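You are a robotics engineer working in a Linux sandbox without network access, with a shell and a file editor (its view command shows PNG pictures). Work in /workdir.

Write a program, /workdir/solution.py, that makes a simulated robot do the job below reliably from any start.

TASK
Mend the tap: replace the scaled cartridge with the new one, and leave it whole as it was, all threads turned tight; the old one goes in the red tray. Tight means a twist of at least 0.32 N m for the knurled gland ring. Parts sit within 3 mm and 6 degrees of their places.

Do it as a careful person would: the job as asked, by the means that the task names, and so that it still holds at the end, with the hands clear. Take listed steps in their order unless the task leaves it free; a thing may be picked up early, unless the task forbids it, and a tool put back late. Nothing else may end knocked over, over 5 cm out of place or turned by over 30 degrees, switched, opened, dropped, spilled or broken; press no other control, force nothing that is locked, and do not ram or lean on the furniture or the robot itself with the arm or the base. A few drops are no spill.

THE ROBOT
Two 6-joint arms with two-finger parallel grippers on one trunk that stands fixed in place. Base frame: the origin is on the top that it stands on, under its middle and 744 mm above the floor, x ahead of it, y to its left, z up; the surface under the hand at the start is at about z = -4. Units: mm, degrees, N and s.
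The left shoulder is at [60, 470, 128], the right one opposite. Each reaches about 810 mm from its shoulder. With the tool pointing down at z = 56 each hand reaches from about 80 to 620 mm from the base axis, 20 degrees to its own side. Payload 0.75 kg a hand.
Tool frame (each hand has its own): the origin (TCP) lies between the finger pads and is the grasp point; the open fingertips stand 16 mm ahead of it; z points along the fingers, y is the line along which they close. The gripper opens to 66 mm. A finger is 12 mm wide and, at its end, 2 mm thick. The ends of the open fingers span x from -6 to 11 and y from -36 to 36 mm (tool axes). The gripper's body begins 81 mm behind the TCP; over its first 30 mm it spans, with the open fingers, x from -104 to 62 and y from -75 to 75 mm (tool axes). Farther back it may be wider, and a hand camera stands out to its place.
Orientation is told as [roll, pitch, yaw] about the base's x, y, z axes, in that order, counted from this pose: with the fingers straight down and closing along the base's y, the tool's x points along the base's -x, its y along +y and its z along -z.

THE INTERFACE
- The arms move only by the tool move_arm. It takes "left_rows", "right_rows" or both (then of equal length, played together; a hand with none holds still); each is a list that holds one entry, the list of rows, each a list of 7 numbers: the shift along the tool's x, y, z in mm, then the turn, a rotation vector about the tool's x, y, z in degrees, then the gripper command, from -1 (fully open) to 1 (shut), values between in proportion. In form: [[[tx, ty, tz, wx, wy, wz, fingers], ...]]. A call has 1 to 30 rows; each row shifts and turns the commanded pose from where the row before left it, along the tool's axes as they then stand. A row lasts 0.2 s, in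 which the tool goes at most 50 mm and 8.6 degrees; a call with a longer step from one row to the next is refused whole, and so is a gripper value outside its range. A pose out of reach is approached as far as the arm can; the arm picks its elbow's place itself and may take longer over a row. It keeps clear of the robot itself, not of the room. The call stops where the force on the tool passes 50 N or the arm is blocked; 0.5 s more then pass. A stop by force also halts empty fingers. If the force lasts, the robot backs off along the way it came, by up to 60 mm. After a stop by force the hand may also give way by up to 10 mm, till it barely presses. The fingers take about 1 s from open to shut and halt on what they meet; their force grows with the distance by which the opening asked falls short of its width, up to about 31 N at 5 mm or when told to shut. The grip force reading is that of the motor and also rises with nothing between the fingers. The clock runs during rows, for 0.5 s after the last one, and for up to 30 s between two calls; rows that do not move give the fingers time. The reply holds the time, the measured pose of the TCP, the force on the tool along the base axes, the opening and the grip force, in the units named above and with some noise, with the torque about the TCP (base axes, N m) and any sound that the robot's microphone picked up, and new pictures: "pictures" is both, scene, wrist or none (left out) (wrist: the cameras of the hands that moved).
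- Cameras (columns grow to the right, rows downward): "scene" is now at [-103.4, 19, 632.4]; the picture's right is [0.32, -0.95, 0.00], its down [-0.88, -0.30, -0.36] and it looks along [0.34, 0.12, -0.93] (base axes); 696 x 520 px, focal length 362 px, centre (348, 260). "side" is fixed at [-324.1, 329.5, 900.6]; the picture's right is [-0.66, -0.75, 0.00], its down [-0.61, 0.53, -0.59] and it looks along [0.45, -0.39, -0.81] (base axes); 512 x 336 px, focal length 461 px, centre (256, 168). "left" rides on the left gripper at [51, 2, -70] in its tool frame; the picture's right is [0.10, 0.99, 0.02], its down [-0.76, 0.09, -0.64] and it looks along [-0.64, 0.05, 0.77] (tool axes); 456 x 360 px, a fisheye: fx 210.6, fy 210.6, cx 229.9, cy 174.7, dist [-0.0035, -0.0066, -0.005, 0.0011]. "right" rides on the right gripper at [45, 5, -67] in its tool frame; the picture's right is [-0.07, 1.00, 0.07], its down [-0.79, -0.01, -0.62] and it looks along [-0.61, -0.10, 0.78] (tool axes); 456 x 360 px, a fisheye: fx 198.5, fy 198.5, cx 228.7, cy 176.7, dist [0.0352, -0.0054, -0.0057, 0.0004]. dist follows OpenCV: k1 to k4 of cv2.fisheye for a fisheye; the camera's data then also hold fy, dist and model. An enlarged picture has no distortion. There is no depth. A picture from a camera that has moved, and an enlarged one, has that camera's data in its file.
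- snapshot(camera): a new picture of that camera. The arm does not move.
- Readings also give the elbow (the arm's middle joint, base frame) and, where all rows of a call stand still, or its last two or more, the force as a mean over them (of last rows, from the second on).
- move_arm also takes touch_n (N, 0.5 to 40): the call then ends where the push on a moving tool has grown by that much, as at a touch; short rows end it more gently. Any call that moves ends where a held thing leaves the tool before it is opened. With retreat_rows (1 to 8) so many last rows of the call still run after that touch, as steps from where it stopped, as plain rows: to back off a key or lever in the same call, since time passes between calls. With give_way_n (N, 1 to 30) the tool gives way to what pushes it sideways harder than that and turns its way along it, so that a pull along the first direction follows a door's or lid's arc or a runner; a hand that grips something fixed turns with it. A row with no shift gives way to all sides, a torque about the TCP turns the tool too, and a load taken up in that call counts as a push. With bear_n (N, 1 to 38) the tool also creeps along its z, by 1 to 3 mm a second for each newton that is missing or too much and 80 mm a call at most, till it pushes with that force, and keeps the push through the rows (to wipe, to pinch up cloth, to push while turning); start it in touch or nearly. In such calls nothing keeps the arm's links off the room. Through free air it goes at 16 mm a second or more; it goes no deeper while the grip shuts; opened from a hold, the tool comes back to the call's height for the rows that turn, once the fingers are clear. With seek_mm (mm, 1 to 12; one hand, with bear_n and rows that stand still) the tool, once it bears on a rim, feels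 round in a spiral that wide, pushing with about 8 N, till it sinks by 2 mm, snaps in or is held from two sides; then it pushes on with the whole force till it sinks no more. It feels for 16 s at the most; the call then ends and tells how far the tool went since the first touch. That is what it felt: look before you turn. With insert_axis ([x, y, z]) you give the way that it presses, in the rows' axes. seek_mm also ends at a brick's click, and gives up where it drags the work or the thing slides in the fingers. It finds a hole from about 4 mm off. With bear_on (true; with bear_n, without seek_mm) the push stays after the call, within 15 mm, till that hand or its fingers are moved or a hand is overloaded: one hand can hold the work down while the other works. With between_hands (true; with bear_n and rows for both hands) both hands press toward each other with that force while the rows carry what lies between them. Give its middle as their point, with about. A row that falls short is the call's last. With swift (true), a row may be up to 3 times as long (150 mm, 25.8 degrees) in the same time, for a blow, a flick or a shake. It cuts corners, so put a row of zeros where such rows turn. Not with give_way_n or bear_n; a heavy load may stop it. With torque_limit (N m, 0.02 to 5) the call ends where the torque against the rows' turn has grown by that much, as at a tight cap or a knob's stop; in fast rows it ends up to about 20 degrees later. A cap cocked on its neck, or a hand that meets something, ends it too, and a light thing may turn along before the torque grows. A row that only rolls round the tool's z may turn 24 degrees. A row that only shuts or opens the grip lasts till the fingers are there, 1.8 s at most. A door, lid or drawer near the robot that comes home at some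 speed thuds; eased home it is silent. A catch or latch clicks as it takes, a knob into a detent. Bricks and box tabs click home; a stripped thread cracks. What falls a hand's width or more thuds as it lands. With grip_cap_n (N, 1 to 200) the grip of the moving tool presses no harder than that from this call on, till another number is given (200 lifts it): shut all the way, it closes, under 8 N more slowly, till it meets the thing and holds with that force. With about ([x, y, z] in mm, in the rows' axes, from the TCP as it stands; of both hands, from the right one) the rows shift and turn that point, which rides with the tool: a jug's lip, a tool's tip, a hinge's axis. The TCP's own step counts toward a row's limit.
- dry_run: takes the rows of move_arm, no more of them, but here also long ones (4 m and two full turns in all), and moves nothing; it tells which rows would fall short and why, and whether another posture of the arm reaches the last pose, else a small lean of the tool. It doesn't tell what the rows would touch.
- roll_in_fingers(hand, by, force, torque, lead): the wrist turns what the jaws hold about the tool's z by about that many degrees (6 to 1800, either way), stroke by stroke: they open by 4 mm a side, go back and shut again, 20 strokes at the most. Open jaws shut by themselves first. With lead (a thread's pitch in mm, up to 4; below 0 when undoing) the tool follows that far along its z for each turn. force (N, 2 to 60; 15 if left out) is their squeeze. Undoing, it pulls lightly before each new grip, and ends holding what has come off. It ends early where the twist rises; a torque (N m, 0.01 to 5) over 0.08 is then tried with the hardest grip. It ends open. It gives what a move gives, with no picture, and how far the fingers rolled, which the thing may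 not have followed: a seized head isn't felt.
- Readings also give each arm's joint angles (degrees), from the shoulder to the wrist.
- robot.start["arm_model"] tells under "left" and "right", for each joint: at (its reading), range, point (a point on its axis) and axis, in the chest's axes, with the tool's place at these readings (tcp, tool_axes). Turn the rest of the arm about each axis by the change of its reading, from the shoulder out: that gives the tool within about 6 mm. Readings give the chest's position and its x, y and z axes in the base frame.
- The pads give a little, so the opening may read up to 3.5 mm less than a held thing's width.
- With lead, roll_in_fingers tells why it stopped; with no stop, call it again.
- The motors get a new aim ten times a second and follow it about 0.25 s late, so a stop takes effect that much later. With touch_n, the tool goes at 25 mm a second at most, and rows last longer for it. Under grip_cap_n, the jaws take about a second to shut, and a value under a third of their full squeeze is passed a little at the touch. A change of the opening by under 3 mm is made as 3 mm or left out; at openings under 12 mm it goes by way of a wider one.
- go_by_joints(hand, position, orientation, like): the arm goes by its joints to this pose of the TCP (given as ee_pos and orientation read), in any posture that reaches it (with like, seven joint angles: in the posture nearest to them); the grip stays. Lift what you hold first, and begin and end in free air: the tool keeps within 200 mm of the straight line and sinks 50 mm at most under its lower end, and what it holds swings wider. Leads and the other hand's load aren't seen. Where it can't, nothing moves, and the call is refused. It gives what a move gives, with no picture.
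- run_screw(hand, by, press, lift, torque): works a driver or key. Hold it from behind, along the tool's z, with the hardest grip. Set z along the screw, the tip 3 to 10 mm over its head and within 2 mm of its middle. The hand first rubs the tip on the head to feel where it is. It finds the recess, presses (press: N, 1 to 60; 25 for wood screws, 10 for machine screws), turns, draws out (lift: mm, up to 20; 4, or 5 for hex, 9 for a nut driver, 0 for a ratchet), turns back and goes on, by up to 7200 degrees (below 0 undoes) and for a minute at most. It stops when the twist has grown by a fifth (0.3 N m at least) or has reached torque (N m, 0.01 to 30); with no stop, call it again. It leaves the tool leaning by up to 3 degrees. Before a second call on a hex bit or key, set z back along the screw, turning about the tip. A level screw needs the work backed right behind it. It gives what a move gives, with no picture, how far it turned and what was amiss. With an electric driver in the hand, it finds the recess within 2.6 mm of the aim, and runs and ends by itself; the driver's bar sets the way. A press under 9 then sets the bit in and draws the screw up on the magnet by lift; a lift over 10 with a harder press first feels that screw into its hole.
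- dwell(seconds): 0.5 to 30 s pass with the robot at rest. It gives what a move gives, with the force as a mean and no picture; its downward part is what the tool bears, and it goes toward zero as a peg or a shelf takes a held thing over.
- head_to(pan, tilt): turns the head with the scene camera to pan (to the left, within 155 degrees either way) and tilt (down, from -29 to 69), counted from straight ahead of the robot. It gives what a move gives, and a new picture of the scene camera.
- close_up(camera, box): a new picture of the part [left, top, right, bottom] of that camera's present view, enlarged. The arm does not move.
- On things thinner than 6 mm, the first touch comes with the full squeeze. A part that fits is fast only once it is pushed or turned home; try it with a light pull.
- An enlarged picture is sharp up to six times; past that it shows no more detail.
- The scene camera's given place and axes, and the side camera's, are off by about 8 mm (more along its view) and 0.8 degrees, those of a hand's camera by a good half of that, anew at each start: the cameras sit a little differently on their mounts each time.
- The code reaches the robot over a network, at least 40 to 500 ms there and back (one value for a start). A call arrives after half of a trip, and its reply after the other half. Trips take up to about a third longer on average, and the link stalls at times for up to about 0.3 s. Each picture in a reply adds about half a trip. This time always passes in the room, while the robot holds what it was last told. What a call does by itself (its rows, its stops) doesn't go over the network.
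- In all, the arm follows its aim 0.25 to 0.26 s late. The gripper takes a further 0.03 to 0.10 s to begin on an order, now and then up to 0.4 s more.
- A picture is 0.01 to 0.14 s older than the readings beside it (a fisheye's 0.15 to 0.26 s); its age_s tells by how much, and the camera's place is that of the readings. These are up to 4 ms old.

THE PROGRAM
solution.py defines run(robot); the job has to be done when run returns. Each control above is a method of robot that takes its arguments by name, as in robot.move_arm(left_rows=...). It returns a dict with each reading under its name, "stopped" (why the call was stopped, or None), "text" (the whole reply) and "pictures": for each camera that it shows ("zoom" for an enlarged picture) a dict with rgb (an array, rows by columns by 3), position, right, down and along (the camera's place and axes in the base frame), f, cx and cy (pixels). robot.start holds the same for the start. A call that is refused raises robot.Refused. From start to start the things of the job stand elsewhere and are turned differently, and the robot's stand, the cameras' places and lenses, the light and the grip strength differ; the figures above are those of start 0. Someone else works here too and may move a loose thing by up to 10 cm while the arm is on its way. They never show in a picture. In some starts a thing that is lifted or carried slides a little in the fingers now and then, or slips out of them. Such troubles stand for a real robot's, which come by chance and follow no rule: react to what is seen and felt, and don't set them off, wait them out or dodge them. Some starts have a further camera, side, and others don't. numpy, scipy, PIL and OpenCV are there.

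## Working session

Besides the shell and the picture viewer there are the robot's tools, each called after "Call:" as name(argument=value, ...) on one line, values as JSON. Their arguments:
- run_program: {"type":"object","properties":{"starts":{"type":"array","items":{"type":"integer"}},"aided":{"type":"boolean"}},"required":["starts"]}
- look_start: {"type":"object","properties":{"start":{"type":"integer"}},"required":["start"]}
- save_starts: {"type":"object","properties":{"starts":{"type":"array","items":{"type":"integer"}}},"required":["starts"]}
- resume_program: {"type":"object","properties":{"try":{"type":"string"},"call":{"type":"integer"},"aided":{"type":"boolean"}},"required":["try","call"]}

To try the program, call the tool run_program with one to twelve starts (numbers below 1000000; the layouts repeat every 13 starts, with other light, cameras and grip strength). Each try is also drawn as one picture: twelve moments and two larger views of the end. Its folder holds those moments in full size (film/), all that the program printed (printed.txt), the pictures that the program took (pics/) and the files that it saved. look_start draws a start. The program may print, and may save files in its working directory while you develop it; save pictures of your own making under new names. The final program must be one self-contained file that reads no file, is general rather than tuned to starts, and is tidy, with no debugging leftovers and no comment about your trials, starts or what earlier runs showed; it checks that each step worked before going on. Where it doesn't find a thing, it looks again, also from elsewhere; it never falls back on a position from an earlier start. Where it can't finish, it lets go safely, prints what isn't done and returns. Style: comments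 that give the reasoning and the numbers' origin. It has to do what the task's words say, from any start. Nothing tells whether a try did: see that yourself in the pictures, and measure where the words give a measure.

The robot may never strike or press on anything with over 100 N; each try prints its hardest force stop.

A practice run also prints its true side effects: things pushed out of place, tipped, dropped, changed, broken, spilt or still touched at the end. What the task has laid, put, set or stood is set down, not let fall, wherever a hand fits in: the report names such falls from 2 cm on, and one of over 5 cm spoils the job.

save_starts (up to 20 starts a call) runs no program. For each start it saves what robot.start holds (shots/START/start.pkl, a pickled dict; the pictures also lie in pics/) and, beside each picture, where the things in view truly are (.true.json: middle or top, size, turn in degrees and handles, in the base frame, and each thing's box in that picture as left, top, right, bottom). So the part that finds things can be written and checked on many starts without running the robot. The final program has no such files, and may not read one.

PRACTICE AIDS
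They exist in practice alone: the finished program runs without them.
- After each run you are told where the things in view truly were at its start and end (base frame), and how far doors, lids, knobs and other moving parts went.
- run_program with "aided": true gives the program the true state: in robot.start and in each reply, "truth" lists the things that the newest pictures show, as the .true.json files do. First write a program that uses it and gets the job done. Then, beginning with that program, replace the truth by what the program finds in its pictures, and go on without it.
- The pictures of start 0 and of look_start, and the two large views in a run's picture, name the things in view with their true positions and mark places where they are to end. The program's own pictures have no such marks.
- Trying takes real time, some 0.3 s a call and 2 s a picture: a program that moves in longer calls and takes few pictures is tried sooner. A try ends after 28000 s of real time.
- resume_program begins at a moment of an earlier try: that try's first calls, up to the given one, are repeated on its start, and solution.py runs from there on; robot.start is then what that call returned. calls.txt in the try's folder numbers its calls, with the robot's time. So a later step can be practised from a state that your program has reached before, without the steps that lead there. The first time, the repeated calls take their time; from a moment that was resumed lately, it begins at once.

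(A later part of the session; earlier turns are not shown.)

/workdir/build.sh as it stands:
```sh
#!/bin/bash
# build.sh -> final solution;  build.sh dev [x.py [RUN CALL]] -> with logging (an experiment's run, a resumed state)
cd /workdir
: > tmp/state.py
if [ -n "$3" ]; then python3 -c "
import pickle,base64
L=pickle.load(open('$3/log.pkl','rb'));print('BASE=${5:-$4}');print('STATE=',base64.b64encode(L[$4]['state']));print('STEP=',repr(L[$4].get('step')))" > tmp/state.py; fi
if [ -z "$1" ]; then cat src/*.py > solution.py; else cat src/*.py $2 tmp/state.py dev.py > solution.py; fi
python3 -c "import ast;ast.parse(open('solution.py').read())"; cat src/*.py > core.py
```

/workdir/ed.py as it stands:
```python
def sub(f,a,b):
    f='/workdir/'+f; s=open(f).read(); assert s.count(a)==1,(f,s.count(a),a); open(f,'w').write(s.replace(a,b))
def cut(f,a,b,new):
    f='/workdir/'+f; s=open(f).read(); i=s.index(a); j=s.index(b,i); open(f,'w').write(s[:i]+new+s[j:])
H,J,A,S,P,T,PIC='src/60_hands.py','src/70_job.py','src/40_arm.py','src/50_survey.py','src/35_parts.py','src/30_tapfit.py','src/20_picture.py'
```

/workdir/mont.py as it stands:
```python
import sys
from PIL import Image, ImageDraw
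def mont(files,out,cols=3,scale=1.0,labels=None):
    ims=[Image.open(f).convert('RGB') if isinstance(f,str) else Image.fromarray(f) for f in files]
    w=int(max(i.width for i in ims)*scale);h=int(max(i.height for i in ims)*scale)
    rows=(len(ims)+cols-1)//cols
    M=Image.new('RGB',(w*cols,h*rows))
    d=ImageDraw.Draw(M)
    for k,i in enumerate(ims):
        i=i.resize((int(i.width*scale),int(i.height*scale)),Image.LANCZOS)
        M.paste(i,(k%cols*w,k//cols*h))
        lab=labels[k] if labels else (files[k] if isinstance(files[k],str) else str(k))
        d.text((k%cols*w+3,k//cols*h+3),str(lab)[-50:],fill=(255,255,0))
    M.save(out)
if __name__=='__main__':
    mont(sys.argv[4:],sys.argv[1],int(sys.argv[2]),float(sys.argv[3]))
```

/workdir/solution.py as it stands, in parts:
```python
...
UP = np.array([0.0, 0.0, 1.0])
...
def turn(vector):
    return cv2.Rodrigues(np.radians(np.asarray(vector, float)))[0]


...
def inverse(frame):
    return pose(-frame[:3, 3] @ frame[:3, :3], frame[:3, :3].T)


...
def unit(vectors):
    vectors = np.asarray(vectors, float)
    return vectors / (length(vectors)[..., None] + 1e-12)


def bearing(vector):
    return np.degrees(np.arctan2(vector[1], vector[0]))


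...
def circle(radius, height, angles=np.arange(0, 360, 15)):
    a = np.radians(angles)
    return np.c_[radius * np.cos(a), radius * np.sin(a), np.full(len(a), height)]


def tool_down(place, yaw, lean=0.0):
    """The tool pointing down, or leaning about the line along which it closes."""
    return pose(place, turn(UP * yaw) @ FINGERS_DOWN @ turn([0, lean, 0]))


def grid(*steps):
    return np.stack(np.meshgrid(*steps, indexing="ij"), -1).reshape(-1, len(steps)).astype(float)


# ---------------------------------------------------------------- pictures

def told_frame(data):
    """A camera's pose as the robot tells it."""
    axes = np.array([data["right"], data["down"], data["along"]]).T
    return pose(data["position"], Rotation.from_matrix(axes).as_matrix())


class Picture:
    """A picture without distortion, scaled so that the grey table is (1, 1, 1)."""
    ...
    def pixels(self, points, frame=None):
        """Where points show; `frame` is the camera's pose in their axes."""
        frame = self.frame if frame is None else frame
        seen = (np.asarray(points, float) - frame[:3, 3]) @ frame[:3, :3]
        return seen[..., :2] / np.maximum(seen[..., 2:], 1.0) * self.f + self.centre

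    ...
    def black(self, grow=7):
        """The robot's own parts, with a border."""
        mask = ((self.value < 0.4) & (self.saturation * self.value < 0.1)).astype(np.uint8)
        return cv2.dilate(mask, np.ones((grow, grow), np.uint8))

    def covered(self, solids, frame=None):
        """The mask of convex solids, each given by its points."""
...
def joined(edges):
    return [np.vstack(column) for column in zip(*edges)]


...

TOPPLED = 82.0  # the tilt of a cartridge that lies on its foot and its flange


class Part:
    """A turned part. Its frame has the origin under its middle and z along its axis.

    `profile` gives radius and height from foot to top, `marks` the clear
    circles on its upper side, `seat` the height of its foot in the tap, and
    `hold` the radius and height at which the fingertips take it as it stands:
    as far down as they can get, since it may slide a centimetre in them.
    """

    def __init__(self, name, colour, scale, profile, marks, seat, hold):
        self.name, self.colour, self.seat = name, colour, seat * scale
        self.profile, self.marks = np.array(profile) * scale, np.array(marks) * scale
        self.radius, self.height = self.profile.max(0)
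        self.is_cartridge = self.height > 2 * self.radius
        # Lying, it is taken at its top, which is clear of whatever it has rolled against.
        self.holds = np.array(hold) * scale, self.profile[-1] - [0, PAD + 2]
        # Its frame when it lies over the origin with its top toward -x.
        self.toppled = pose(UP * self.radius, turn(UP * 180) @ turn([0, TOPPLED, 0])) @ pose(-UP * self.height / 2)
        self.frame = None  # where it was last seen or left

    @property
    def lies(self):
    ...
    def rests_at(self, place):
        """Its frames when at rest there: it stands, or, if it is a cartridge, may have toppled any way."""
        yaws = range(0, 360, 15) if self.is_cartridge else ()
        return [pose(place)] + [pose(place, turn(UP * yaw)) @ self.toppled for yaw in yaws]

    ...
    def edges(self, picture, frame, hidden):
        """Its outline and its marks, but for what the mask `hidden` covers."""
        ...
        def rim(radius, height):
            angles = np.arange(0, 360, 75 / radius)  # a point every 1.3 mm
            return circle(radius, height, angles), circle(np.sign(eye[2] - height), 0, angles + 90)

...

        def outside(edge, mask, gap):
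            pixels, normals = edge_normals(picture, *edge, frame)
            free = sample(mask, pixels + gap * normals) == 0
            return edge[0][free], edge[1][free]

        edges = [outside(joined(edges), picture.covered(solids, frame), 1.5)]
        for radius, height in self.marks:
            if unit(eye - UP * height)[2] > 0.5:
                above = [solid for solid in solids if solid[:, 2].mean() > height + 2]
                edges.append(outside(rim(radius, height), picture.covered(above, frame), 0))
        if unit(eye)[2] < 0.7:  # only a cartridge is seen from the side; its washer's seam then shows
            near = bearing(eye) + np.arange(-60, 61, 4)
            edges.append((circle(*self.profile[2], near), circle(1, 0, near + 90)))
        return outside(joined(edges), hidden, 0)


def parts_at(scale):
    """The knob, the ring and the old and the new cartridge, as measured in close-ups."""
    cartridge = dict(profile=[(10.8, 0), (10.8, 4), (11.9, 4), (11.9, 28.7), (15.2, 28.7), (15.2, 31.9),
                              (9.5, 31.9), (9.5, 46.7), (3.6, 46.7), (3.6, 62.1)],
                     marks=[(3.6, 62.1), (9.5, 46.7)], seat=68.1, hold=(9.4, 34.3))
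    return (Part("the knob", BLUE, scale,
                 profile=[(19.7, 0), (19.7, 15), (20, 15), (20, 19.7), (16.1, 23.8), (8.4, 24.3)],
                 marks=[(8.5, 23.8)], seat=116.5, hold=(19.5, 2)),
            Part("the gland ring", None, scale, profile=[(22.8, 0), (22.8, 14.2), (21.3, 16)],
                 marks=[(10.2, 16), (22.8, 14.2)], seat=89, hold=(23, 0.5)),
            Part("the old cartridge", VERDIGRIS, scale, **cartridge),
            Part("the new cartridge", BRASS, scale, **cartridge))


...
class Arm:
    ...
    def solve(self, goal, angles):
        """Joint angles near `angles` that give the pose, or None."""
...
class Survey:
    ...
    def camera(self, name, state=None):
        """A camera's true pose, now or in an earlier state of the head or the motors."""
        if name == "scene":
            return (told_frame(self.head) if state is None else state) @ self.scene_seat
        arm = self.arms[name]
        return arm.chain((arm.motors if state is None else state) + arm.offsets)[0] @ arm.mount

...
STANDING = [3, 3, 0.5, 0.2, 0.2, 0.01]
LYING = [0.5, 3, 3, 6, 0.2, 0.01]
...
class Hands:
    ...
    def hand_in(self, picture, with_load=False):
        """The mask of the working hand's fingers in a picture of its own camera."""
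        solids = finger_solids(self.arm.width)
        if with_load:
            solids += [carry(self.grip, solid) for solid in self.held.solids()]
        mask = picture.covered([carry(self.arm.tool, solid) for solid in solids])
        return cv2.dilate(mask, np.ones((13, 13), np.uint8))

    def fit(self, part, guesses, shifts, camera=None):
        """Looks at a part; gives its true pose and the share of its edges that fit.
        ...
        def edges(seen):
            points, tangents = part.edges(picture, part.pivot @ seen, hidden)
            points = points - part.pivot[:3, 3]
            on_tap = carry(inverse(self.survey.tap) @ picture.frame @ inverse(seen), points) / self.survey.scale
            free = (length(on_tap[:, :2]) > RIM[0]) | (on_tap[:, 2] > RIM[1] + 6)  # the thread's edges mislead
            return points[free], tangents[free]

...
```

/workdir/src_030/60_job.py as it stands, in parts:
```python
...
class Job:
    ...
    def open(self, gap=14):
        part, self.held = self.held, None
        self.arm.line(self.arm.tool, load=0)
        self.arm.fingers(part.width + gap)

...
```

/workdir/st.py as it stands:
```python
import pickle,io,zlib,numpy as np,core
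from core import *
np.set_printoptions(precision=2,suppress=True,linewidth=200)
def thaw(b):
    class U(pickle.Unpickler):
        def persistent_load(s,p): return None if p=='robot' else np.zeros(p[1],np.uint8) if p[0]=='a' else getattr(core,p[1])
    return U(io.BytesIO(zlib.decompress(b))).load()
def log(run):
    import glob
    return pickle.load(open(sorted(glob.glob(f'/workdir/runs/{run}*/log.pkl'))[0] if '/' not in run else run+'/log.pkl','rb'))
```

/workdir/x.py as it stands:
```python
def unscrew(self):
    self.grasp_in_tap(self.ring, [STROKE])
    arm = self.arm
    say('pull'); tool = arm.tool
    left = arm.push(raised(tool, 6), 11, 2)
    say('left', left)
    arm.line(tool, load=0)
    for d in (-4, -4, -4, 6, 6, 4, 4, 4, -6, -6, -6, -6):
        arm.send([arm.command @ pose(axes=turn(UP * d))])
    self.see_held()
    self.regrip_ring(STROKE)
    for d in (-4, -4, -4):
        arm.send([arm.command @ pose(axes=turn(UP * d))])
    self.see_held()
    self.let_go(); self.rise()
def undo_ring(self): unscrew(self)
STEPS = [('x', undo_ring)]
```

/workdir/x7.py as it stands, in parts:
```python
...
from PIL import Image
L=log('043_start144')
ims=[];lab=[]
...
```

View /workdir/tmp/a.png

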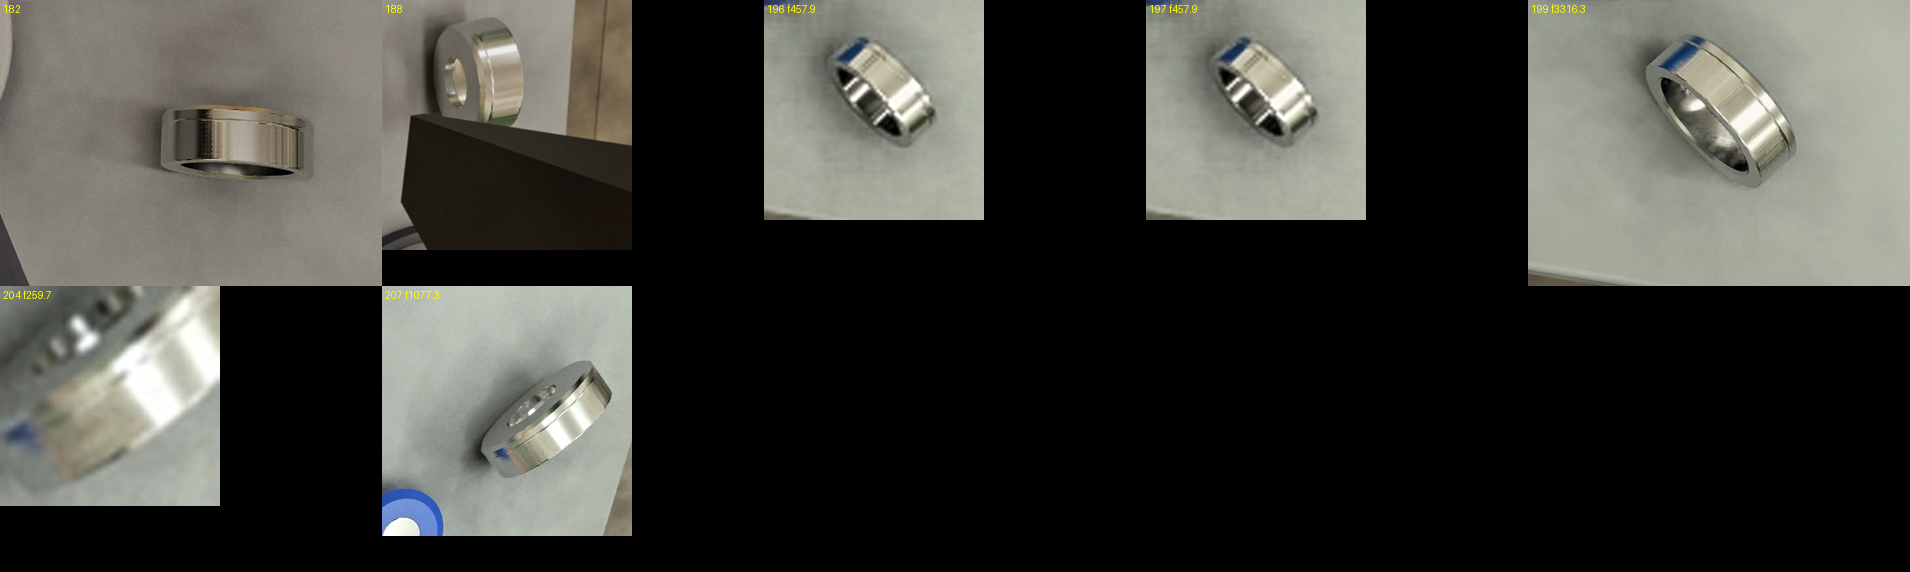

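```bash
cd /workdir && rm -rf src_061; cp -r src src_061; python3 - <<'E'
from ed import *
sub(P,'''TOPPLED = 82.0  # the tilt of a cartridge that lies on its foot and its flange


''','')
cut(P,'''    `profile` gives radius and height''','''        self.radius, self.height =''','''    `profile` gives radius and height from foot to top, `marks` the clear
    circles on its faces and `seams` those round its side. `tilt` is that of
    the toppled part, `seat` the height of its foot in the tap, and `hold` the
    radius and height at which the fingertips take it as it stands: as far
    down as they can get, since it may slide a centimetre in them.
    """

    def __init__(self, name, colour, scale, profile, marks, seat, hold, seams=(), tilt=0):
        self.name, self.colour, self.seat, self.tilt = name, colour, seat * scale, tilt
        self.profile, self.marks, self.seams = (np.array(sizes) * scale for sizes in (profile, marks, seams))
''')
sub(P,'turn([0, TOPPLED, 0])','turn([0, tilt, 0])')
sub(P,'''        """Its frames when at rest there: it stands, or, if it is a cartridge, may have toppled any way."""
        yaws = range(0, 360, 15) if self.is_cartridge else ()''','''        """Its frames when at rest there: it stands, or may have toppled any way."""
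        yaws = range(0, 360, 15) if self.tilt else ()''')
cut(P,'''            if unit(eye - UP * height)[2] > 0.5:''','''        return outside(joined(edges), hidden, 0)''','''            facing = unit(eye - UP * height)[2] * (1 if height else -1)
            if facing > (0.5 if self.is_cartridge else 0.1):  # a hole shows even at a glancing angle
                above = [solid for solid in solids if height and solid[:, 2].mean() > height + 2]
                edges.append(outside(rim(radius, height), picture.covered(above, frame), 0))
        if unit(eye)[2] < 0.7:
            near = bearing(eye) + np.arange(-60, 61, 4)
            edges += [(circle(*seam, near), circle(1, 0, near + 90)) for seam in self.seams]
''')
sub(P,'''marks=[(3.6, 62.1), (9.5, 46.7)], seat=68.1, hold=(9.4, 34.3))''','''marks=[(3.6, 62.1), (9.5, 46.7)], seams=[(11.9, 4)], tilt=82, seat=68.1, hold=(9.4, 34.3))''')
sub(P,'''marks=[(10.2, 16), (22.8, 14.2)], seat=89, hold=(23, 0.5)),''','''marks=[(10.2, 16), (22.8, 14.2), (17.7, 0)], seams=[(22.8, 0), (22.8, 12)], tilt=90,
                 seat=89, hold=(23, 0.5)),''')
E
./build.sh; cp final_060.py solution.py; cat > x8.py <<'E'
from st import *
from mont import mont
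import glob,json
from PIL import Image
def fits(job,pic,place,cam):
    ring=parts_at(job.survey.scale)[1]; job.survey.close_up=lambda *a:pic
    job.hand_in=lambda p:p.black(15)*(cam!='scene')*(ndimage.binary_opening(p.black(1),iterations=8).any())
    steps=np.linspace(-15,15,31)
    return ring,[job.fit(ring,[(f,STANDING if f[2,2]>.5 else LYING)],grid(steps,steps,[0]),cam) for f in ring.rests_at(place)]
if __name__=='__main__':
    L=log('043_start144'); job=thaw(L[178]['state'])
    cases=[(job,L[i]['r']['pictures']['zoom'],L[i]['frame'],np.array([-31,-120,job.survey.table]),L[i]['k']['camera']) for i in (182,188)]
    L=log('061_start47203'); job=thaw([e for e in L if e.get('step')=='bin_old'][0]['state'])
    for n in (199,207):
        f=f'runs/060_start47203/pics/{n}_zoom.'; d=json.load(open(f+'json')); d['rgb']=np.array(Image.open(f+'png').convert('RGB'))
        a=job.arms['right']
        fr=job.survey.camera('scene',told_frame(d)) if n==199 else job.survey.camera('right',a.solve(tool_down([110,-180,260],80,10),np.array([80,0,90,0,90,0.]))-a.offsets)
        cases.append((job,d,fr,np.array([-45,-202,job.survey.table]),'scene' if n==199 else 'right'))
    ims=[]
    for job,d,fr,place,cam in cases:
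        pic=Picture(d,fr); ring,F=fits(job,pic,place,cam)
        print(cam,round(F[0][1],2),' '.join(f'{bearing(f[:3,2]):.0f}:{s:.2f}' for f,s in F[1:] if s>0.33))
        f=max(F,key=lambda x:x[1])[0]; im=d['rgb'].copy(); seen=inverse(f)@fr
        for x,y in pic.pixels(ring.edges(pic,seen,job.hand_in(pic))[0],seen): cv2.circle(im,(int(x),int(y)),1,(255,0,0),-1)
        x,y=pic.pixels(f[:3,3]).astype(int); ims.append(im[max(y-190,0):y+170,max(x-180,0):x+180])
    mont(ims,'tmp/a.png',4,1)
E
rm -f tmp/a.png; python3 x8.py
```

```text
scene 0.15 -4:0.39
right 0.25 175:0.36 -29:0.36 -5:0.67 -5:0.69
scene 0.17 -53:0.52
right 0.13 -61:0.36 -52:0.66 127:0.37
```

View /workdir/tmp/a.png

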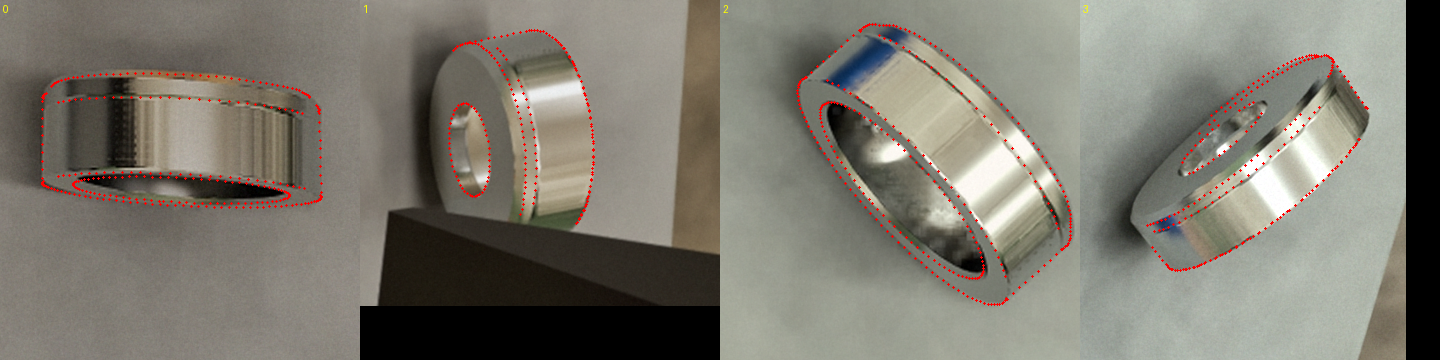

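```bash
cd /workdir && ls && cmp solution.py final_060.py; wc -l src/*.py; cat build.sh; diff -r src src_058 | head -150
```

```text
build.sh
core.py
dev.py
draw.py
ed.py
final_060.py
joints.py
jplot.py
kin.py
mont.py
old
p2.py
pics
pics.py
q.py
refit.py
runs
shots
show.sh
solution.py
spots.py
src
src_030
src_031
src_037
src_048
src_054
src_057
src_058
src_061
st.py
start0
steps.sh
tmp
trays.py
tune.py
tune2.py
tune3.py
tune4.py
vis0.py
x.py
x1.py
x2.py
x3.py
x4.py
x5.py
x6.py
x7.py
x8.py
xh.py
yaws.py
zf.sh
  110 src/10_base.py
  166 src/20_picture.py
  105 src/30_tapfit.py
  125 src/35_parts.py
  245 src/40_arm.py
  135 src/50_survey.py
  480 src/60_hands.py
  256 src/70_job.py
 1622 total
#!/bin/bash
# build.sh -> final solution;  build.sh dev [x.py [RUN CALL]] -> with logging (an experiment's run, a resumed state)
cd /workdir
: > tmp/state.py
if [ -n "$3" ]; then python3 -c "
import pickle,base64
L=pickle.load(open('$3/log.pkl','rb'));print('BASE=${5:-$4}');print('STATE=',base64.b64encode(L[$4]['state']));print('STEP=',repr(L[$4].get('step')))" > tmp/state.py; fi
if [ -z "$1" ]; then cat src/*.py > solution.py; else cat src/*.py $2 tmp/state.py dev.py > solution.py; fi
python3 -c "import ast;ast.parse(open('solution.py').read())"; cat src/*.py > core.py
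diff -r src/35_parts.py src_058/35_parts.py
2a3,5
> TOPPLED = 82.0  # the tilt of a cartridge that lies on its foot and its flange
> 
> 
7,10c10,12
<     circles on its faces and `seams` those round its side. `tilt` is that of
<     the toppled part, `seat` the height of its foot in the tap, and `hold` the
<     radius and height at which the fingertips take it as it stands: as far
<     down as they can get, since it may slide a centimetre in them.
---
>     circles on its upper side, `seat` the height of its foot in the tap, and
>     `hold` the radius and height at which the fingertips take it as it stands:
>     as far down as they can get, since it may slide a centimetre in them.
13,15c15,17
<     def __init__(self, name, colour, scale, profile, marks, seat, hold, seams=(), tilt=0):
<         self.name, self.colour, self.seat, self.tilt = name, colour, seat * scale, tilt
<         self.profile, self.marks, self.seams = (np.array(sizes) * scale for sizes in (profile, marks, seams))
---
>     def __init__(self, name, colour, scale, profile, marks, seat, hold):
>         self.name, self.colour, self.seat = name, colour, seat * scale
>         self.profile, self.marks = np.array(profile) * scale, np.array(marks) * scale
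21c23
<         self.toppled = pose(UP * self.radius, turn(UP * 180) @ turn([0, tilt, 0])) @ pose(-UP * self.height / 2)
---
>         self.toppled = pose(UP * self.radius, turn(UP * 180) @ turn([0, TOPPLED, 0])) @ pose(-UP * self.height / 2)
49,50c51,52
<         """Its frames when at rest there: it stands, or may have toppled any way."""
<         yaws = range(0, 360, 15) if self.tilt else ()
---
>         """Its frames when at rest there: it stands, or, if it is a cartridge, may have toppled any way."""
>         yaws = range(0, 360, 15) if self.is_cartridge else ()
93,95c95,96
<             facing = unit(eye - UP * height)[2] * (1 if height else -1)
<             if facing > (0.5 if self.is_cartridge else 0.1):  # a hole shows even at a glancing angle
<                 above = [solid for solid in solids if height and solid[:, 2].mean() > height + 2]
---
>             if unit(eye - UP * height)[2] > 0.5:
>                 above = [solid for solid in solids if solid[:, 2].mean() > height + 2]
97c98
<         if unit(eye)[2] < 0.7:
---
>         if unit(eye)[2] < 0.7:  # only a cartridge is seen from the side; its washer's seam then shows
99c100
<             edges += [(circle(*seam, near), circle(1, 0, near + 90)) for seam in self.seams]
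---
>             edges.append((circle(*self.profile[2], near), circle(1, 0, near + 90)))
107c108
<                      marks=[(3.6, 62.1), (9.5, 46.7)], seams=[(11.9, 4)], tilt=82, seat=68.1, hold=(9.4, 34.3))
---
>                      marks=[(3.6, 62.1), (9.5, 46.7)], seat=68.1, hold=(9.4, 34.3))
112,113c113
<                  marks=[(10.2, 16), (22.8, 14.2), (17.7, 0)], seams=[(22.8, 0), (22.8, 12)], tilt=90,
<                  seat=89, hold=(23, 0.5)),
---
>                  marks=[(10.2, 16), (22.8, 14.2)], seat=89, hold=(23, 0.5)),
diff -r src/60_hands.py src_058/60_hands.py
39d38
<         self.parts = ()
275,281d273
<     def is_crowded(self, tool, part):
<         """Whether a finger, open for a part, would come down on another one; 15 mm cover its thickness."""
<         pads = carry(tool, np.outer([-0.5, 0.5], [0, part.width + PLAY, 0]))
<         middles = [(carry(other.frame, UP * other.height / 2), other.radius) for other in self.parts
<                    if other is not part and other.frame is not None and not self.at_tap(other.frame)]
<         return any(length((pads - middle)[:, :2]).min() < radius + 15 for middle, radius in middles)
< 
299,300c291,293
<             tools = [pose(place, turn(UP * (bearing(place - arm.shoulder) - roll))) @ inverse(grip) for roll in rolls]
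<             for tool in sorted(tools, key=lambda tool: (self.is_crowded(tool, part), self.overreach(tool))):
---
>             frames = [pose(place, turn(UP * (bearing(place - arm.shoulder) - roll))) for roll in rolls]
>             for frame in sorted(frames, key=lambda frame: self.overreach(frame @ inverse(grip))):
>                 tool = frame @ inverse(grip)
306c299
<                         return tool @ grip, grip, route
---
>                         return frame, grip, route
diff -r src/70_job.py src_058/70_job.py
38c38
<         self.parts = self.knob, self.ring, self.old, self.new = parts_at(survey.scale)
---
>         self.knob, self.ring, self.old, self.new = parts_at(survey.scale)
```

```bash
cd /workdir && cat src/10_base.py src/35_parts.py
```

```text
"""Mends the tap by changing its cartridge.

As the leaflet shows, the knob is pulled off, the gland ring is unscrewed and
the old cartridge is drawn out; it goes into the red tray. Then the new one is
pushed home, the ring is screwed tight and the knob is snapped back on.

The parts fit to about a millimetre, while the arms' readings are off by ten.
So the tap's block first serves as a gauge for the arms and the cameras. After
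that each part is found by fitting its outline to close-ups, be it on the table
or in the fingers, and the last millimetres are done by feel. Every step checks
its result and otherwise begins anew with a look at where the parts now are.
"""

import contextlib
import itertools

import cv2
import numpy as np
from scipy import ndimage
from scipy.optimize import least_squares
from scipy.spatial.transform import Rotation


class Trouble(Exception):
    """A step did not work."""


class Overload(Trouble):
    """The robot has stopped a move at its force limit."""


# ---------------------------------------------------------------- geometry
# A pose is a 4 x 4 matrix. Lengths are in mm, angles in degrees.

UP = np.array([0.0, 0.0, 1.0])
FINGERS_DOWN = np.diag([-1.0, 1.0, -1.0])  # the tool's axes at orientation 0


def turn(vector):
    return cv2.Rodrigues(np.radians(np.asarray(vector, float)))[0]


def turn_vector(matrix):
    return Rotation.from_matrix(matrix[:3, :3]).as_rotvec(degrees=True)


def pose(place=(0, 0, 0), axes=None):
    out = np.eye(4)
    out[:3, 3] = place
    if axes is not None:
        out[:3, :3] = axes
    return out


def nudge(six):
    """The pose of a shift (first three) and a turn (last three)."""
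    return pose(six[:3], turn(six[3:]))


def inverse(frame):
    return pose(-frame[:3, 3] @ frame[:3, :3], frame[:3, :3].T)


def carry(frame, points):
    return np.asarray(points, float) @ frame[:3, :3].T + frame[:3, 3]


def raised(frame, height):
    return pose(UP * height) @ frame


def steps_to(first, last, shift, angle):
    """Poses on the straight way from one to another, at most that shift and angle apart."""
    way, spin = last[:3, 3] - first[:3, 3], turn_vector(inverse(first) @ last)
    count = int(max(length(way) / shift, length(spin) / angle)) + 1
    return [pose(first[:3, 3] + share * way, first[:3, :3] @ turn(share * spin))
            for share in np.linspace(0, 1, count + 1)[1:]]


def length(vectors):
    return np.linalg.norm(vectors, axis=-1)


def unit(vectors):
    vectors = np.asarray(vectors, float)
    return vectors / (length(vectors)[..., None] + 1e-12)


def bearing(vector):
    return np.degrees(np.arctan2(vector[1], vector[0]))


def wrapped(angle):
    return (angle + 180.0) % 360.0 - 180.0


def circle(radius, height, angles=np.arange(0, 360, 15)):
    a = np.radians(angles)
    return np.c_[radius * np.cos(a), radius * np.sin(a), np.full(len(a), height)]


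def tool_down(place, yaw, lean=0.0):
    """The tool pointing down, or leaning about the line along which it closes."""
    return pose(place, turn(UP * yaw) @ FINGERS_DOWN @ turn([0, lean, 0]))


def grid(*steps):
    return np.stack(np.meshgrid(*steps, indexing="ij"), -1).reshape(-1, len(steps)).astype(float)


# ---------------------------------------------------------------- the loose parts

class Part:
    """A turned part. Its frame has the origin under its middle and z along its axis.

    `profile` gives radius and height from foot to top, `marks` the clear
    circles on its faces and `seams` those round its side. `tilt` is that of
    the toppled part, `seat` the height of its foot in the tap, and `hold` the
    radius and height at which the fingertips take it as it stands: as far
    down as they can get, since it may slide a centimetre in them.
    """

    def __init__(self, name, colour, scale, profile, marks, seat, hold, seams=(), tilt=0):
        self.name, self.colour, self.seat, self.tilt = name, colour, seat * scale, tilt
        self.profile, self.marks, self.seams = (np.array(sizes) * scale for sizes in (profile, marks, seams))
        self.radius, self.height = self.profile.max(0)
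        self.is_cartridge = self.height > 2 * self.radius
        # Lying, it is taken at its top, which is clear of whatever it has rolled against.
        self.holds = np.array(hold) * scale, self.profile[-1] - [0, PAD + 2]
        # Its frame when it lies over the origin with its top toward -x.
        self.toppled = pose(UP * self.radius, turn(UP * 180) @ turn([0, tilt, 0])) @ pose(-UP * self.height / 2)
        self.frame = None  # where it was last seen or left

    @property
    def lies(self):
        return self.frame is not None and bool(self.frame[2, 2] < 0.5)

    @property
    def attitude(self):
        return self.toppled if self.lies else np.eye(4)

    @property
    def width(self):
        return 2 * self.holds[self.lies][0]

    @property
    def hold(self):
        return self.holds[self.lies][1]

    @property
    def pivot(self):
        """Where the pads bear on it; it can tilt about that."""
        return pose(UP * (self.hold + PAD))

    def tilted(self, frame, angle):
        return frame @ self.pivot @ pose(axes=turn([0, angle, 0])) @ inverse(self.pivot)

    def rests_at(self, place):
        """Its frames when at rest there: it stands, or may have toppled any way."""
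        yaws = range(0, 360, 15) if self.tilt else ()
        return [pose(place)] + [pose(place, turn(UP * yaw)) @ self.toppled for yaw in yaws]

    def patches(self, picture):
        """The mask of what could be this part. Chrome has no colour, but the ring's hole is dark."""
        mask = picture.coloured(self.colour) if self.colour else picture.value < 0.5
        if self.colour not in (BLUE, BRASS):
            mask &= ndimage.maximum_filter(picture.saturation, 5) < 0.4
        return ndimage.binary_closing(mask, iterations=2).astype(np.uint8)

    def is_twin(self, picture, mask):
        """Whether the mask covers the other cartridge: 0.6 or more of the new one shows brass, 0.1 of the old."""
        brass = picture.coloured(BRASS)[mask].sum() > 0.3 * mask.sum()
        return self.colour == (VERDIGRIS if brass else BRASS)

    def solids(self):
        return [np.vstack([circle(*rim, np.arange(0, 360, 6)) for rim in rims])
                for rims in zip(self.profile, self.profile[1:])]

    def edges(self, picture, frame, hidden):
        """Its outline and its marks, but for what the mask `hidden` covers."""
        eye = frame[:3, 3]

        def rim(radius, height):
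            angles = np.arange(0, 360, 75 / radius)  # a point every 1.3 mm
            return circle(radius, height, angles), circle(np.sign(eye[2] - height), 0, angles + 90)

        edges = [rim(*size) for size in self.profile]
        for (radius, low), (upper, high) in zip(self.profile, self.profile[1:]):
            if radius == upper < length(eye[:2]) and high - low > 5:
                side = np.degrees(np.arccos(radius / length(eye[:2])))
                left, right = circle(radius, 0, bearing(eye) + np.array([-side, side]))
                edges += [line_points(right + UP * low, right + UP * high, 10),
                          line_points(left + UP * high, left + UP * low, 10)]
        solids = self.solids()

        def outside(edge, mask, gap):
            pixels, normals = edge_normals(picture, *edge, frame)
            free = sample(mask, pixels + gap * normals) == 0
            return edge[0][free], edge[1][free]

        edges = [outside(joined(edges), picture.covered(solids, frame), 1.5)]
        for radius, height in self.marks:
            facing = unit(eye - UP * height)[2] * (1 if height else -1)
            if facing > (0.5 if self.is_cartridge else 0.1):  # a hole shows even at a glancing angle
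                above = [solid for solid in solids if height and solid[:, 2].mean() > height + 2]
                edges.append(outside(rim(radius, height), picture.covered(above, frame), 0))
        if unit(eye)[2] < 0.7:
            near = bearing(eye) + np.arange(-60, 61, 4)
            edges += [(circle(*seam, near), circle(1, 0, near + 90)) for seam in self.seams]
        return outside(joined(edges), hidden, 0)


def parts_at(scale):
    """The knob, the ring and the old and the new cartridge, as measured in close-ups."""
    cartridge = dict(profile=[(10.8, 0), (10.8, 4), (11.9, 4), (11.9, 28.7), (15.2, 28.7), (15.2, 31.9),
                              (9.5, 31.9), (9.5, 46.7), (3.6, 46.7), (3.6, 62.1)],
                     marks=[(3.6, 62.1), (9.5, 46.7)], seams=[(11.9, 4)], tilt=82, seat=68.1, hold=(9.4, 34.3))
    return (Part("the knob", BLUE, scale,
                 profile=[(19.7, 0), (19.7, 15), (20, 15), (20, 19.7), (16.1, 23.8), (8.4, 24.3)],
                 marks=[(8.5, 23.8)], seat=116.5, hold=(19.5, 2)),
            Part("the gland ring", None, scale, profile=[(22.8, 0), (22.8, 14.2), (21.3, 16)],
                 marks=[(10.2, 16), (22.8, 14.2), (17.7, 0)], seams=[(22.8, 0), (22.8, 12)], tilt=90,
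                 seat=89, hold=(23, 0.5)),
            Part("the old cartridge", VERDIGRIS, scale, **cartridge),
            Part("the new cartridge", BRASS, scale, **cartridge))


def finger_solids(width):
    """Both fingers in the tool's frame, out to where they leave the camera's view."""
    back, _, inner = FINGER_EDGES
    left = np.array([back[1], inner[0], 4 * back[0] - 3 * back[1], 4 * inner[1] - 3 * inner[0],
                     (4 * back[0] - 3 * back[1]) * [1, 0, 1]]) + [0, width / 2, 0]
    return [left, left * [1, -1, 1]]
```

```bash
cd /workdir && sed -n 1,250p src/60_hands.py
```

```text
# ---------------------------------------------------------------- seeing and handling parts

TRAVEL = 185.0  # the TCP's height over the table at which whatever it holds clears the tap
ROLLS = sorted(range(-160, 161, 10), key=abs)  # of the wrist, in order of preference
LEANS = (0, 10, -10, 20, -20, 30)
# The undersides of the gripper's body and of its camera, and the wrist.
BODY = np.vstack([grid(np.linspace(-104, 62, 12), np.linspace(-75, 75, 11), [-81]),
                  grid([35, 57, 80], [-25, 0, 25], [-55]), grid([-45, 45], [-45, 45], [-250])])
PLAY = 22.0  # by how much the fingers are wider than a part as they come down round it
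GRASP = [0.9, 1.8, 1.3]  # how far the tool may be off as the fingers shut; they centre it along y
FITS = 0.45  # of a model's edges, 0.55 to 0.95 fit the part itself, and up to 0.33 other things
# How far a fit may shift and turn a part, in its own axes.
STANDING = [3, 3, 0.5, 0.2, 0.2, 0.01]
LYING = [0.5, 3, 3, 6, 0.2, 0.01]
IN_TAP = [0.1, 0.1, 1, 0.1, 0.1, 0.01]
SLID = [0.3, 0.2, 1, 0.01, 0.01, 0.01]
TILTED = [0.3, 0.2, 1, 0.3, 1, 0.01]


def grip_on(part, lean, yaw=0):
    """The pose in the tool's frame of the ground under a part that is taken as planned.

    The pads' middle lies 2.5 mm off the wrist's axis. The ring has to be on
    that axis to be turned. The tips go 11 mm past a lying cartridge's stem,
    which is 18 mm over the table.
    """
    aside = 0 if "ring" in part.name else 2.5
    past = 11 if part.lies else PAD
    return pose([aside, 0, TIP - past]) @ inverse(tool_down((part.attitude @ part.pivot)[:3, 3], yaw, lean))


class Hands:
    """Both arms, of which one works at a time while the other rests."""

    def __init__(self, robot):
        self.arms = {side: Arm(robot, side) for side in ("left", "right")}
        self.survey = Survey(robot, self.arms)
        self.arm = self.arms["right"]
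        self.parts = ()
        self.held = self.grip = None  # the part in the working hand, and its pose there

    # Places

    def seat(self, part):
        return self.survey.tap[:3, 3] + UP * part.seat

    def height(self):
        """How far the held part is over its seat."""
        return (self.arm.tool @ self.grip)[2, 3] - self.seat(self.held)[2]

    def at_tap(self, frame):
        return length(frame[:2, 3] - self.survey.tap[:2, 3]) < 20

    def on_block(self, place):
        x, y, _ = self.survey.from_tap(pose(place))[:3, 3]
        return BLOCK_X[0] < x < BLOCK_X[1] and BLOCK_Y[0] < y < BLOCK_Y[1]

    def nearest_arm(self, place):
        return min(self.arms.values(), key=lambda arm: length(place - arm.shoulder))

    def other_arm(self, arm):
        return self.arms["left" if arm.side == "right" else "right"]

    # Seeing

    def hand_in(self, picture, with_load=False):
        """The mask of the working hand's fingers in a picture of its own camera."""
        solids = finger_solids(self.arm.width)
        if with_load:
            solids += [carry(self.grip, solid) for solid in self.held.solids()]
        mask = picture.covered([carry(self.arm.tool, solid) for solid in solids])
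        return cv2.dilate(mask, np.ones((13, 13), np.uint8))

    def fit(self, part, guesses, shifts, camera=None):
        """Looks at a part; gives its true pose and the share of its edges that fit.

        Each guess is a frame, which may be off by one of `shifts`, and the freedom to refine it.
        """
        reach = part.radius + 4
        box = grid([-reach, reach], [-reach, reach], [-4, part.height + 4])
        room = [carry(frame, box) + shift for frame, _ in guesses for shift in grid(*zip(shifts.min(0), shifts.max(0)))]
        picture = self.survey.close_up(camera or self.arm.side, np.vstack(room))
        hidden = self.hand_in(picture) * (camera != "scene")

        def edges(seen):
            points, tangents = part.edges(picture, part.pivot @ seen, hidden)
            points = points - part.pivot[:3, 3]
            on_tap = carry(inverse(self.survey.tap) @ picture.frame @ inverse(seen), points) / self.survey.scale
            free = (length(on_tap[:, :2]) > RIM[0]) | (on_tap[:, 2] > RIM[1] + 6)  # the thread's edges mislead
            return points[free], tangents[free]

        fits = []
        for frame, freedom in guesses:
            seen = inverse(frame @ part.pivot) @ picture.frame
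            seen = shift_onto(picture, picture.rgb, edges(seen), seen, shifts @ frame[:3, :3], 4)
            seen, _, share = fit_edges(picture, picture.rgb, edges, seen, freedom, (10, 7, 5))
            if part.is_twin(picture, picture.covered(part.solids(), part.pivot @ seen) > hidden):
                share = 0.0
            fits.append((picture.frame @ inverse(part.pivot @ seen), share))
            if share > 0.75:
                break
        # The first guess is the likeliest, and clutter can favour a wrong one by 0.15.
        return max(fits, key=lambda fit: fit[1] + 0.15 * (fit is fits[0]))

    def see_loose(self, part, slack, camera=None, frames=None):
        """Finds a part on the table or the block, up to `slack` mm from its frame or from one of `frames`."""
        steps, frames = np.linspace(-slack, slack, 31), frames or [part.frame]
        guesses = [(frame, STANDING if frame[2, 2] > 0.5 else LYING) for frame in frames]
        seen, share = self.fit(part, guesses, grid(steps, steps, [0]), camera)
        if share < FITS:
            raise Trouble(f"{part.name} is not where it was")
        # Its height and tilt are known better than they are seen.
        part.frame = max(frames, key=lambda frame: frame[:3, 2] @ seen[:3, 2])
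        if part.lies:
            part.frame = pose(axes=turn(UP * (bearing(seen[:3, 2]) - bearing(part.frame[:3, 2])))) @ part.frame
        part.frame = pose(((seen - part.frame) @ part.pivot)[:3, 3] * [1, 1, 0]) @ part.frame

    def see_in_tap(self, part):
        """How far a part is over its seat; 0 if it is not made out, for the fingers to try."""
        steps = np.arange(-1, 1.1, 0.5)
        frame, share = self.fit(part, [(pose(self.seat(part)), IN_TAP)], grid(steps, steps, np.arange(-1, 24)))
        return frame[2, 3] - self.seat(part)[2] if share > FITS else 0

    def still_held(self):
        """The pads give, so that the opening reads about 1 mm less than the part's width."""
        return abs(self.arm.width + 1 - self.held.width) < 3

    def see_held(self):
        """Finds how the held part sits in the fingers, since it may have slid."""
        if not self.still_held():
            raise Trouble(f"{self.held.name} has left the fingers")
        frame, tilts = self.arm.tool @ self.grip, sorted(range(-16, 17, 4), key=abs)
        guesses = [(frame, SLID)] + [(self.held.tilted(frame, tilt), TILTED) for tilt in tilts]
        shifts = grid(np.arange(-5, 5.1, 0.5), [0], np.arange(-4, 14, 0.5)) @ self.arm.tool[:3, :3].T
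        frame, share = self.fit(self.held, guesses, shifts)
        if share > 0.5:
            self.grip = inverse(self.arm.tool) @ frame

    def table_view(self, lookout=None):
        """A picture of the table: from the head with both arms out of the way, or from a hand."""
        if lookout is None:
            self.rest(self.arm)
            return self.survey.close_up("scene", grid([-120, 340], [-430, 430], [self.survey.table]))
        self.use(lookout)
        side = np.sign(lookout.shoulder[1])
        lookout.go_to(tool_down([110, side * 180, 260], -side * 80, 10))
        return self.survey.close_up(lookout.side, grid([-80, 300], [-side * 40, side * 400], [self.survey.table]))

    def find(self, part):
        """Whether a part stands on the table or the block. Looks first where it was left."""
        last = self.survey.tap if part.frame is None else part.frame
        block, middle_height = BLOCK_TOP * self.survey.scale, min(part.height - 3, 20)
        for lookout in (None, self.arm, self.other_arm(self.arm)):
            picture = self.table_view(lookout)
            places = [last[:3, 3]]
            _, _, stats, middles = cv2.connectedComponentsWithStats(part.patches(picture))
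            for middle, area in zip(middles[1:], stats[1:, cv2.CC_STAT_AREA]):
                high, low = (picture.on_level(middle, self.survey.table + z + middle_height) for z in (block, 0))
                place = (high if self.on_block(high) else low) - UP * middle_height
                radius = np.sqrt(area / np.pi) * carry(inverse(picture.frame), place)[2] / picture.f
                if 0.25 < radius / part.radius < 1.8 and place[0] < 340 and abs(place[1]) < 420:
                    places.append(place)
            places = [place for place in places if not self.at_tap(pose(place))]
            for place in sorted(places, key=lambda place: length(place - last[:3, 3]))[:6]:
                with contextlib.suppress(Trouble):
                    self.see_loose(part, 15, lookout.side if lookout else "scene", part.rests_at(place))
                    return True
        part.frame = None
        return False

    def free_spots(self, arms, reach):
        """Places on the bare table within `reach` of these arms' shoulders, the roomiest first."""
        picture = self.table_view()
        xs, ys = np.arange(-120, 320, 2), np.arange(-400, 400, 2)
        cells = grid(xs, ys, [self.survey.table])
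        pixels = picture.pixels(cells).reshape(len(xs), len(ys), 2)
        # Soft shadows stay under this steepness; the edges of things pass it.
        steepness = ndimage.gaussian_gradient_magnitude(np.log(sample(picture.rgb, pixels).mean(2) + 0.05), 1)
        grey = sample(picture.grey().astype(np.uint8), pixels) > 0
        bare = (steepness < 0.035) & grey & picture.shows(pixels)
        room = 2 * ndimage.distance_transform_edt(np.pad(bare, 1))[1:-1, 1:-1].ravel()
        # Beside tall things the whole hand needs room: the head's mast on the
        # origin, and the leaflet, whose edges are the colourless ones ahead of the tap.
        ahead = np.maximum(cells[:, 0] - self.survey.tap[0, 3], 0)
        from_leaflet = 2 * ndimage.distance_transform_edt(bare | ndimage.binary_dilation(~grey, iterations=10)).ravel()
        from_tap = length(cells - self.survey.tap[:3, 3])
        from_shoulders = np.array([length((cells - arm.shoulder)[:, :2]) for arm in arms])
        leeway = np.min([room, from_leaflet - 0.35 * ahead, length(cells) - 85], axis=0)
        scores = np.minimum(leeway, 65) - 0.03 * from_tap - 0.25 * ahead
        cramped = (room < 42) | (from_tap < 125) | (from_shoulders.min(0) < 190)
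        scores[cramped | (from_shoulders.max(0) > reach)] = -np.inf
        spots = []
        while scores.max() > -np.inf and len(spots) < 12:
            spots.append(cells[scores.argmax()])
            scores[length(cells - spots[-1]) < 30] = -np.inf
        return spots

    def parking(self, arm):
        """Free places near an arm; first those where it need not lean, even if the part ends 10 mm nearer."""
        def must_lean(spot):
            heading = bearing(spot - arm.shoulder)
            return arm.posture_for(tool_down(spot + circle(-10, TRAVEL, [heading])[0], heading)) is None

        return sorted(self.free_spots([arm], 400), key=must_lean)

    def see_tray(self):
        """The middle of the red tray's floor, and whether something is in the tray."""
        self.rest(self.arm)
        level = self.survey.table + 18  # its walls are 30 mm high and its floor is 4 mm thick
        for pan in (0, 40, -40):
            picture = self.survey.overview(pan)
            red = picture.coloured(RED)
            outlines, _ = cv2.findContours(red.astype(np.uint8), cv2.RETR_EXTERNAL, cv2.CHAIN_APPROX_SIMPLE)
            hulls = [cv2.convexHull(outline) for outline in outlines if cv2.contourArea(outline) > 1200]
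            # It shows about 125 by 155 mm large; furniture may be reddish too.
            sizes = [cv2.minAreaRect(np.float32(picture.on_level(hull[:, 0], level)[:, :2]))[1] for hull in hulls]
            hulls = [hull for hull, size in zip(hulls, sizes) if 85 < min(size) and max(size) < 210]
            if hulls:
                break
        else:
            raise Trouble("the red tray is nowhere to be seen")
        tray = cv2.fillConvexPoly(np.zeros(red.shape, np.uint8), max(hulls, key=cv2.contourArea), 1)
        middle = picture.on_level(np.argwhere(tray)[:, ::-1], level).mean(0)
        # A cartridge covers 200 pixels or more.
        filled = (ndimage.binary_erosion(tray, iterations=3) & (picture.saturation < 0.35)).sum() > 60
        if pan:
            self.survey.overview(0)
        return np.array([*middle[:2], self.survey.table + 4]), filled

    def check_ground(self, place, colour):
        """Makes sure that the ground under the held part is as it was when the hand set out."""
        disc = place + np.vstack([circle(radius, 0, np.arange(0, 360, 5)) for radius in (0, 12, 24, 36)])
        picture = self.survey.close_up(self.arm.side, place + circle(60, 0))
        pixels = picture.pixels(disc)
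        free = picture.shows(pixels) & (sample(self.hand_in(picture, True), pixels) == 0)
        ground = picture.coloured(colour) if colour else picture.grey()
        if (free & (sample(ground.astype(np.uint8), pixels) == 0)).sum() > 0.12 * len(disc):
            raise Trouble(f"the place for {self.held.name} has changed")

    # Moving

    def use(self, arm):
        if arm is not self.arm:
            self.rest(self.arm)
        self.arm = arm

    def rise(self):
        way = self.survey.table + TRAVEL - self.arm.tool[2, 3]
        if way > 12:
            self.arm.line(raised(self.arm.tool, way), 12)
```

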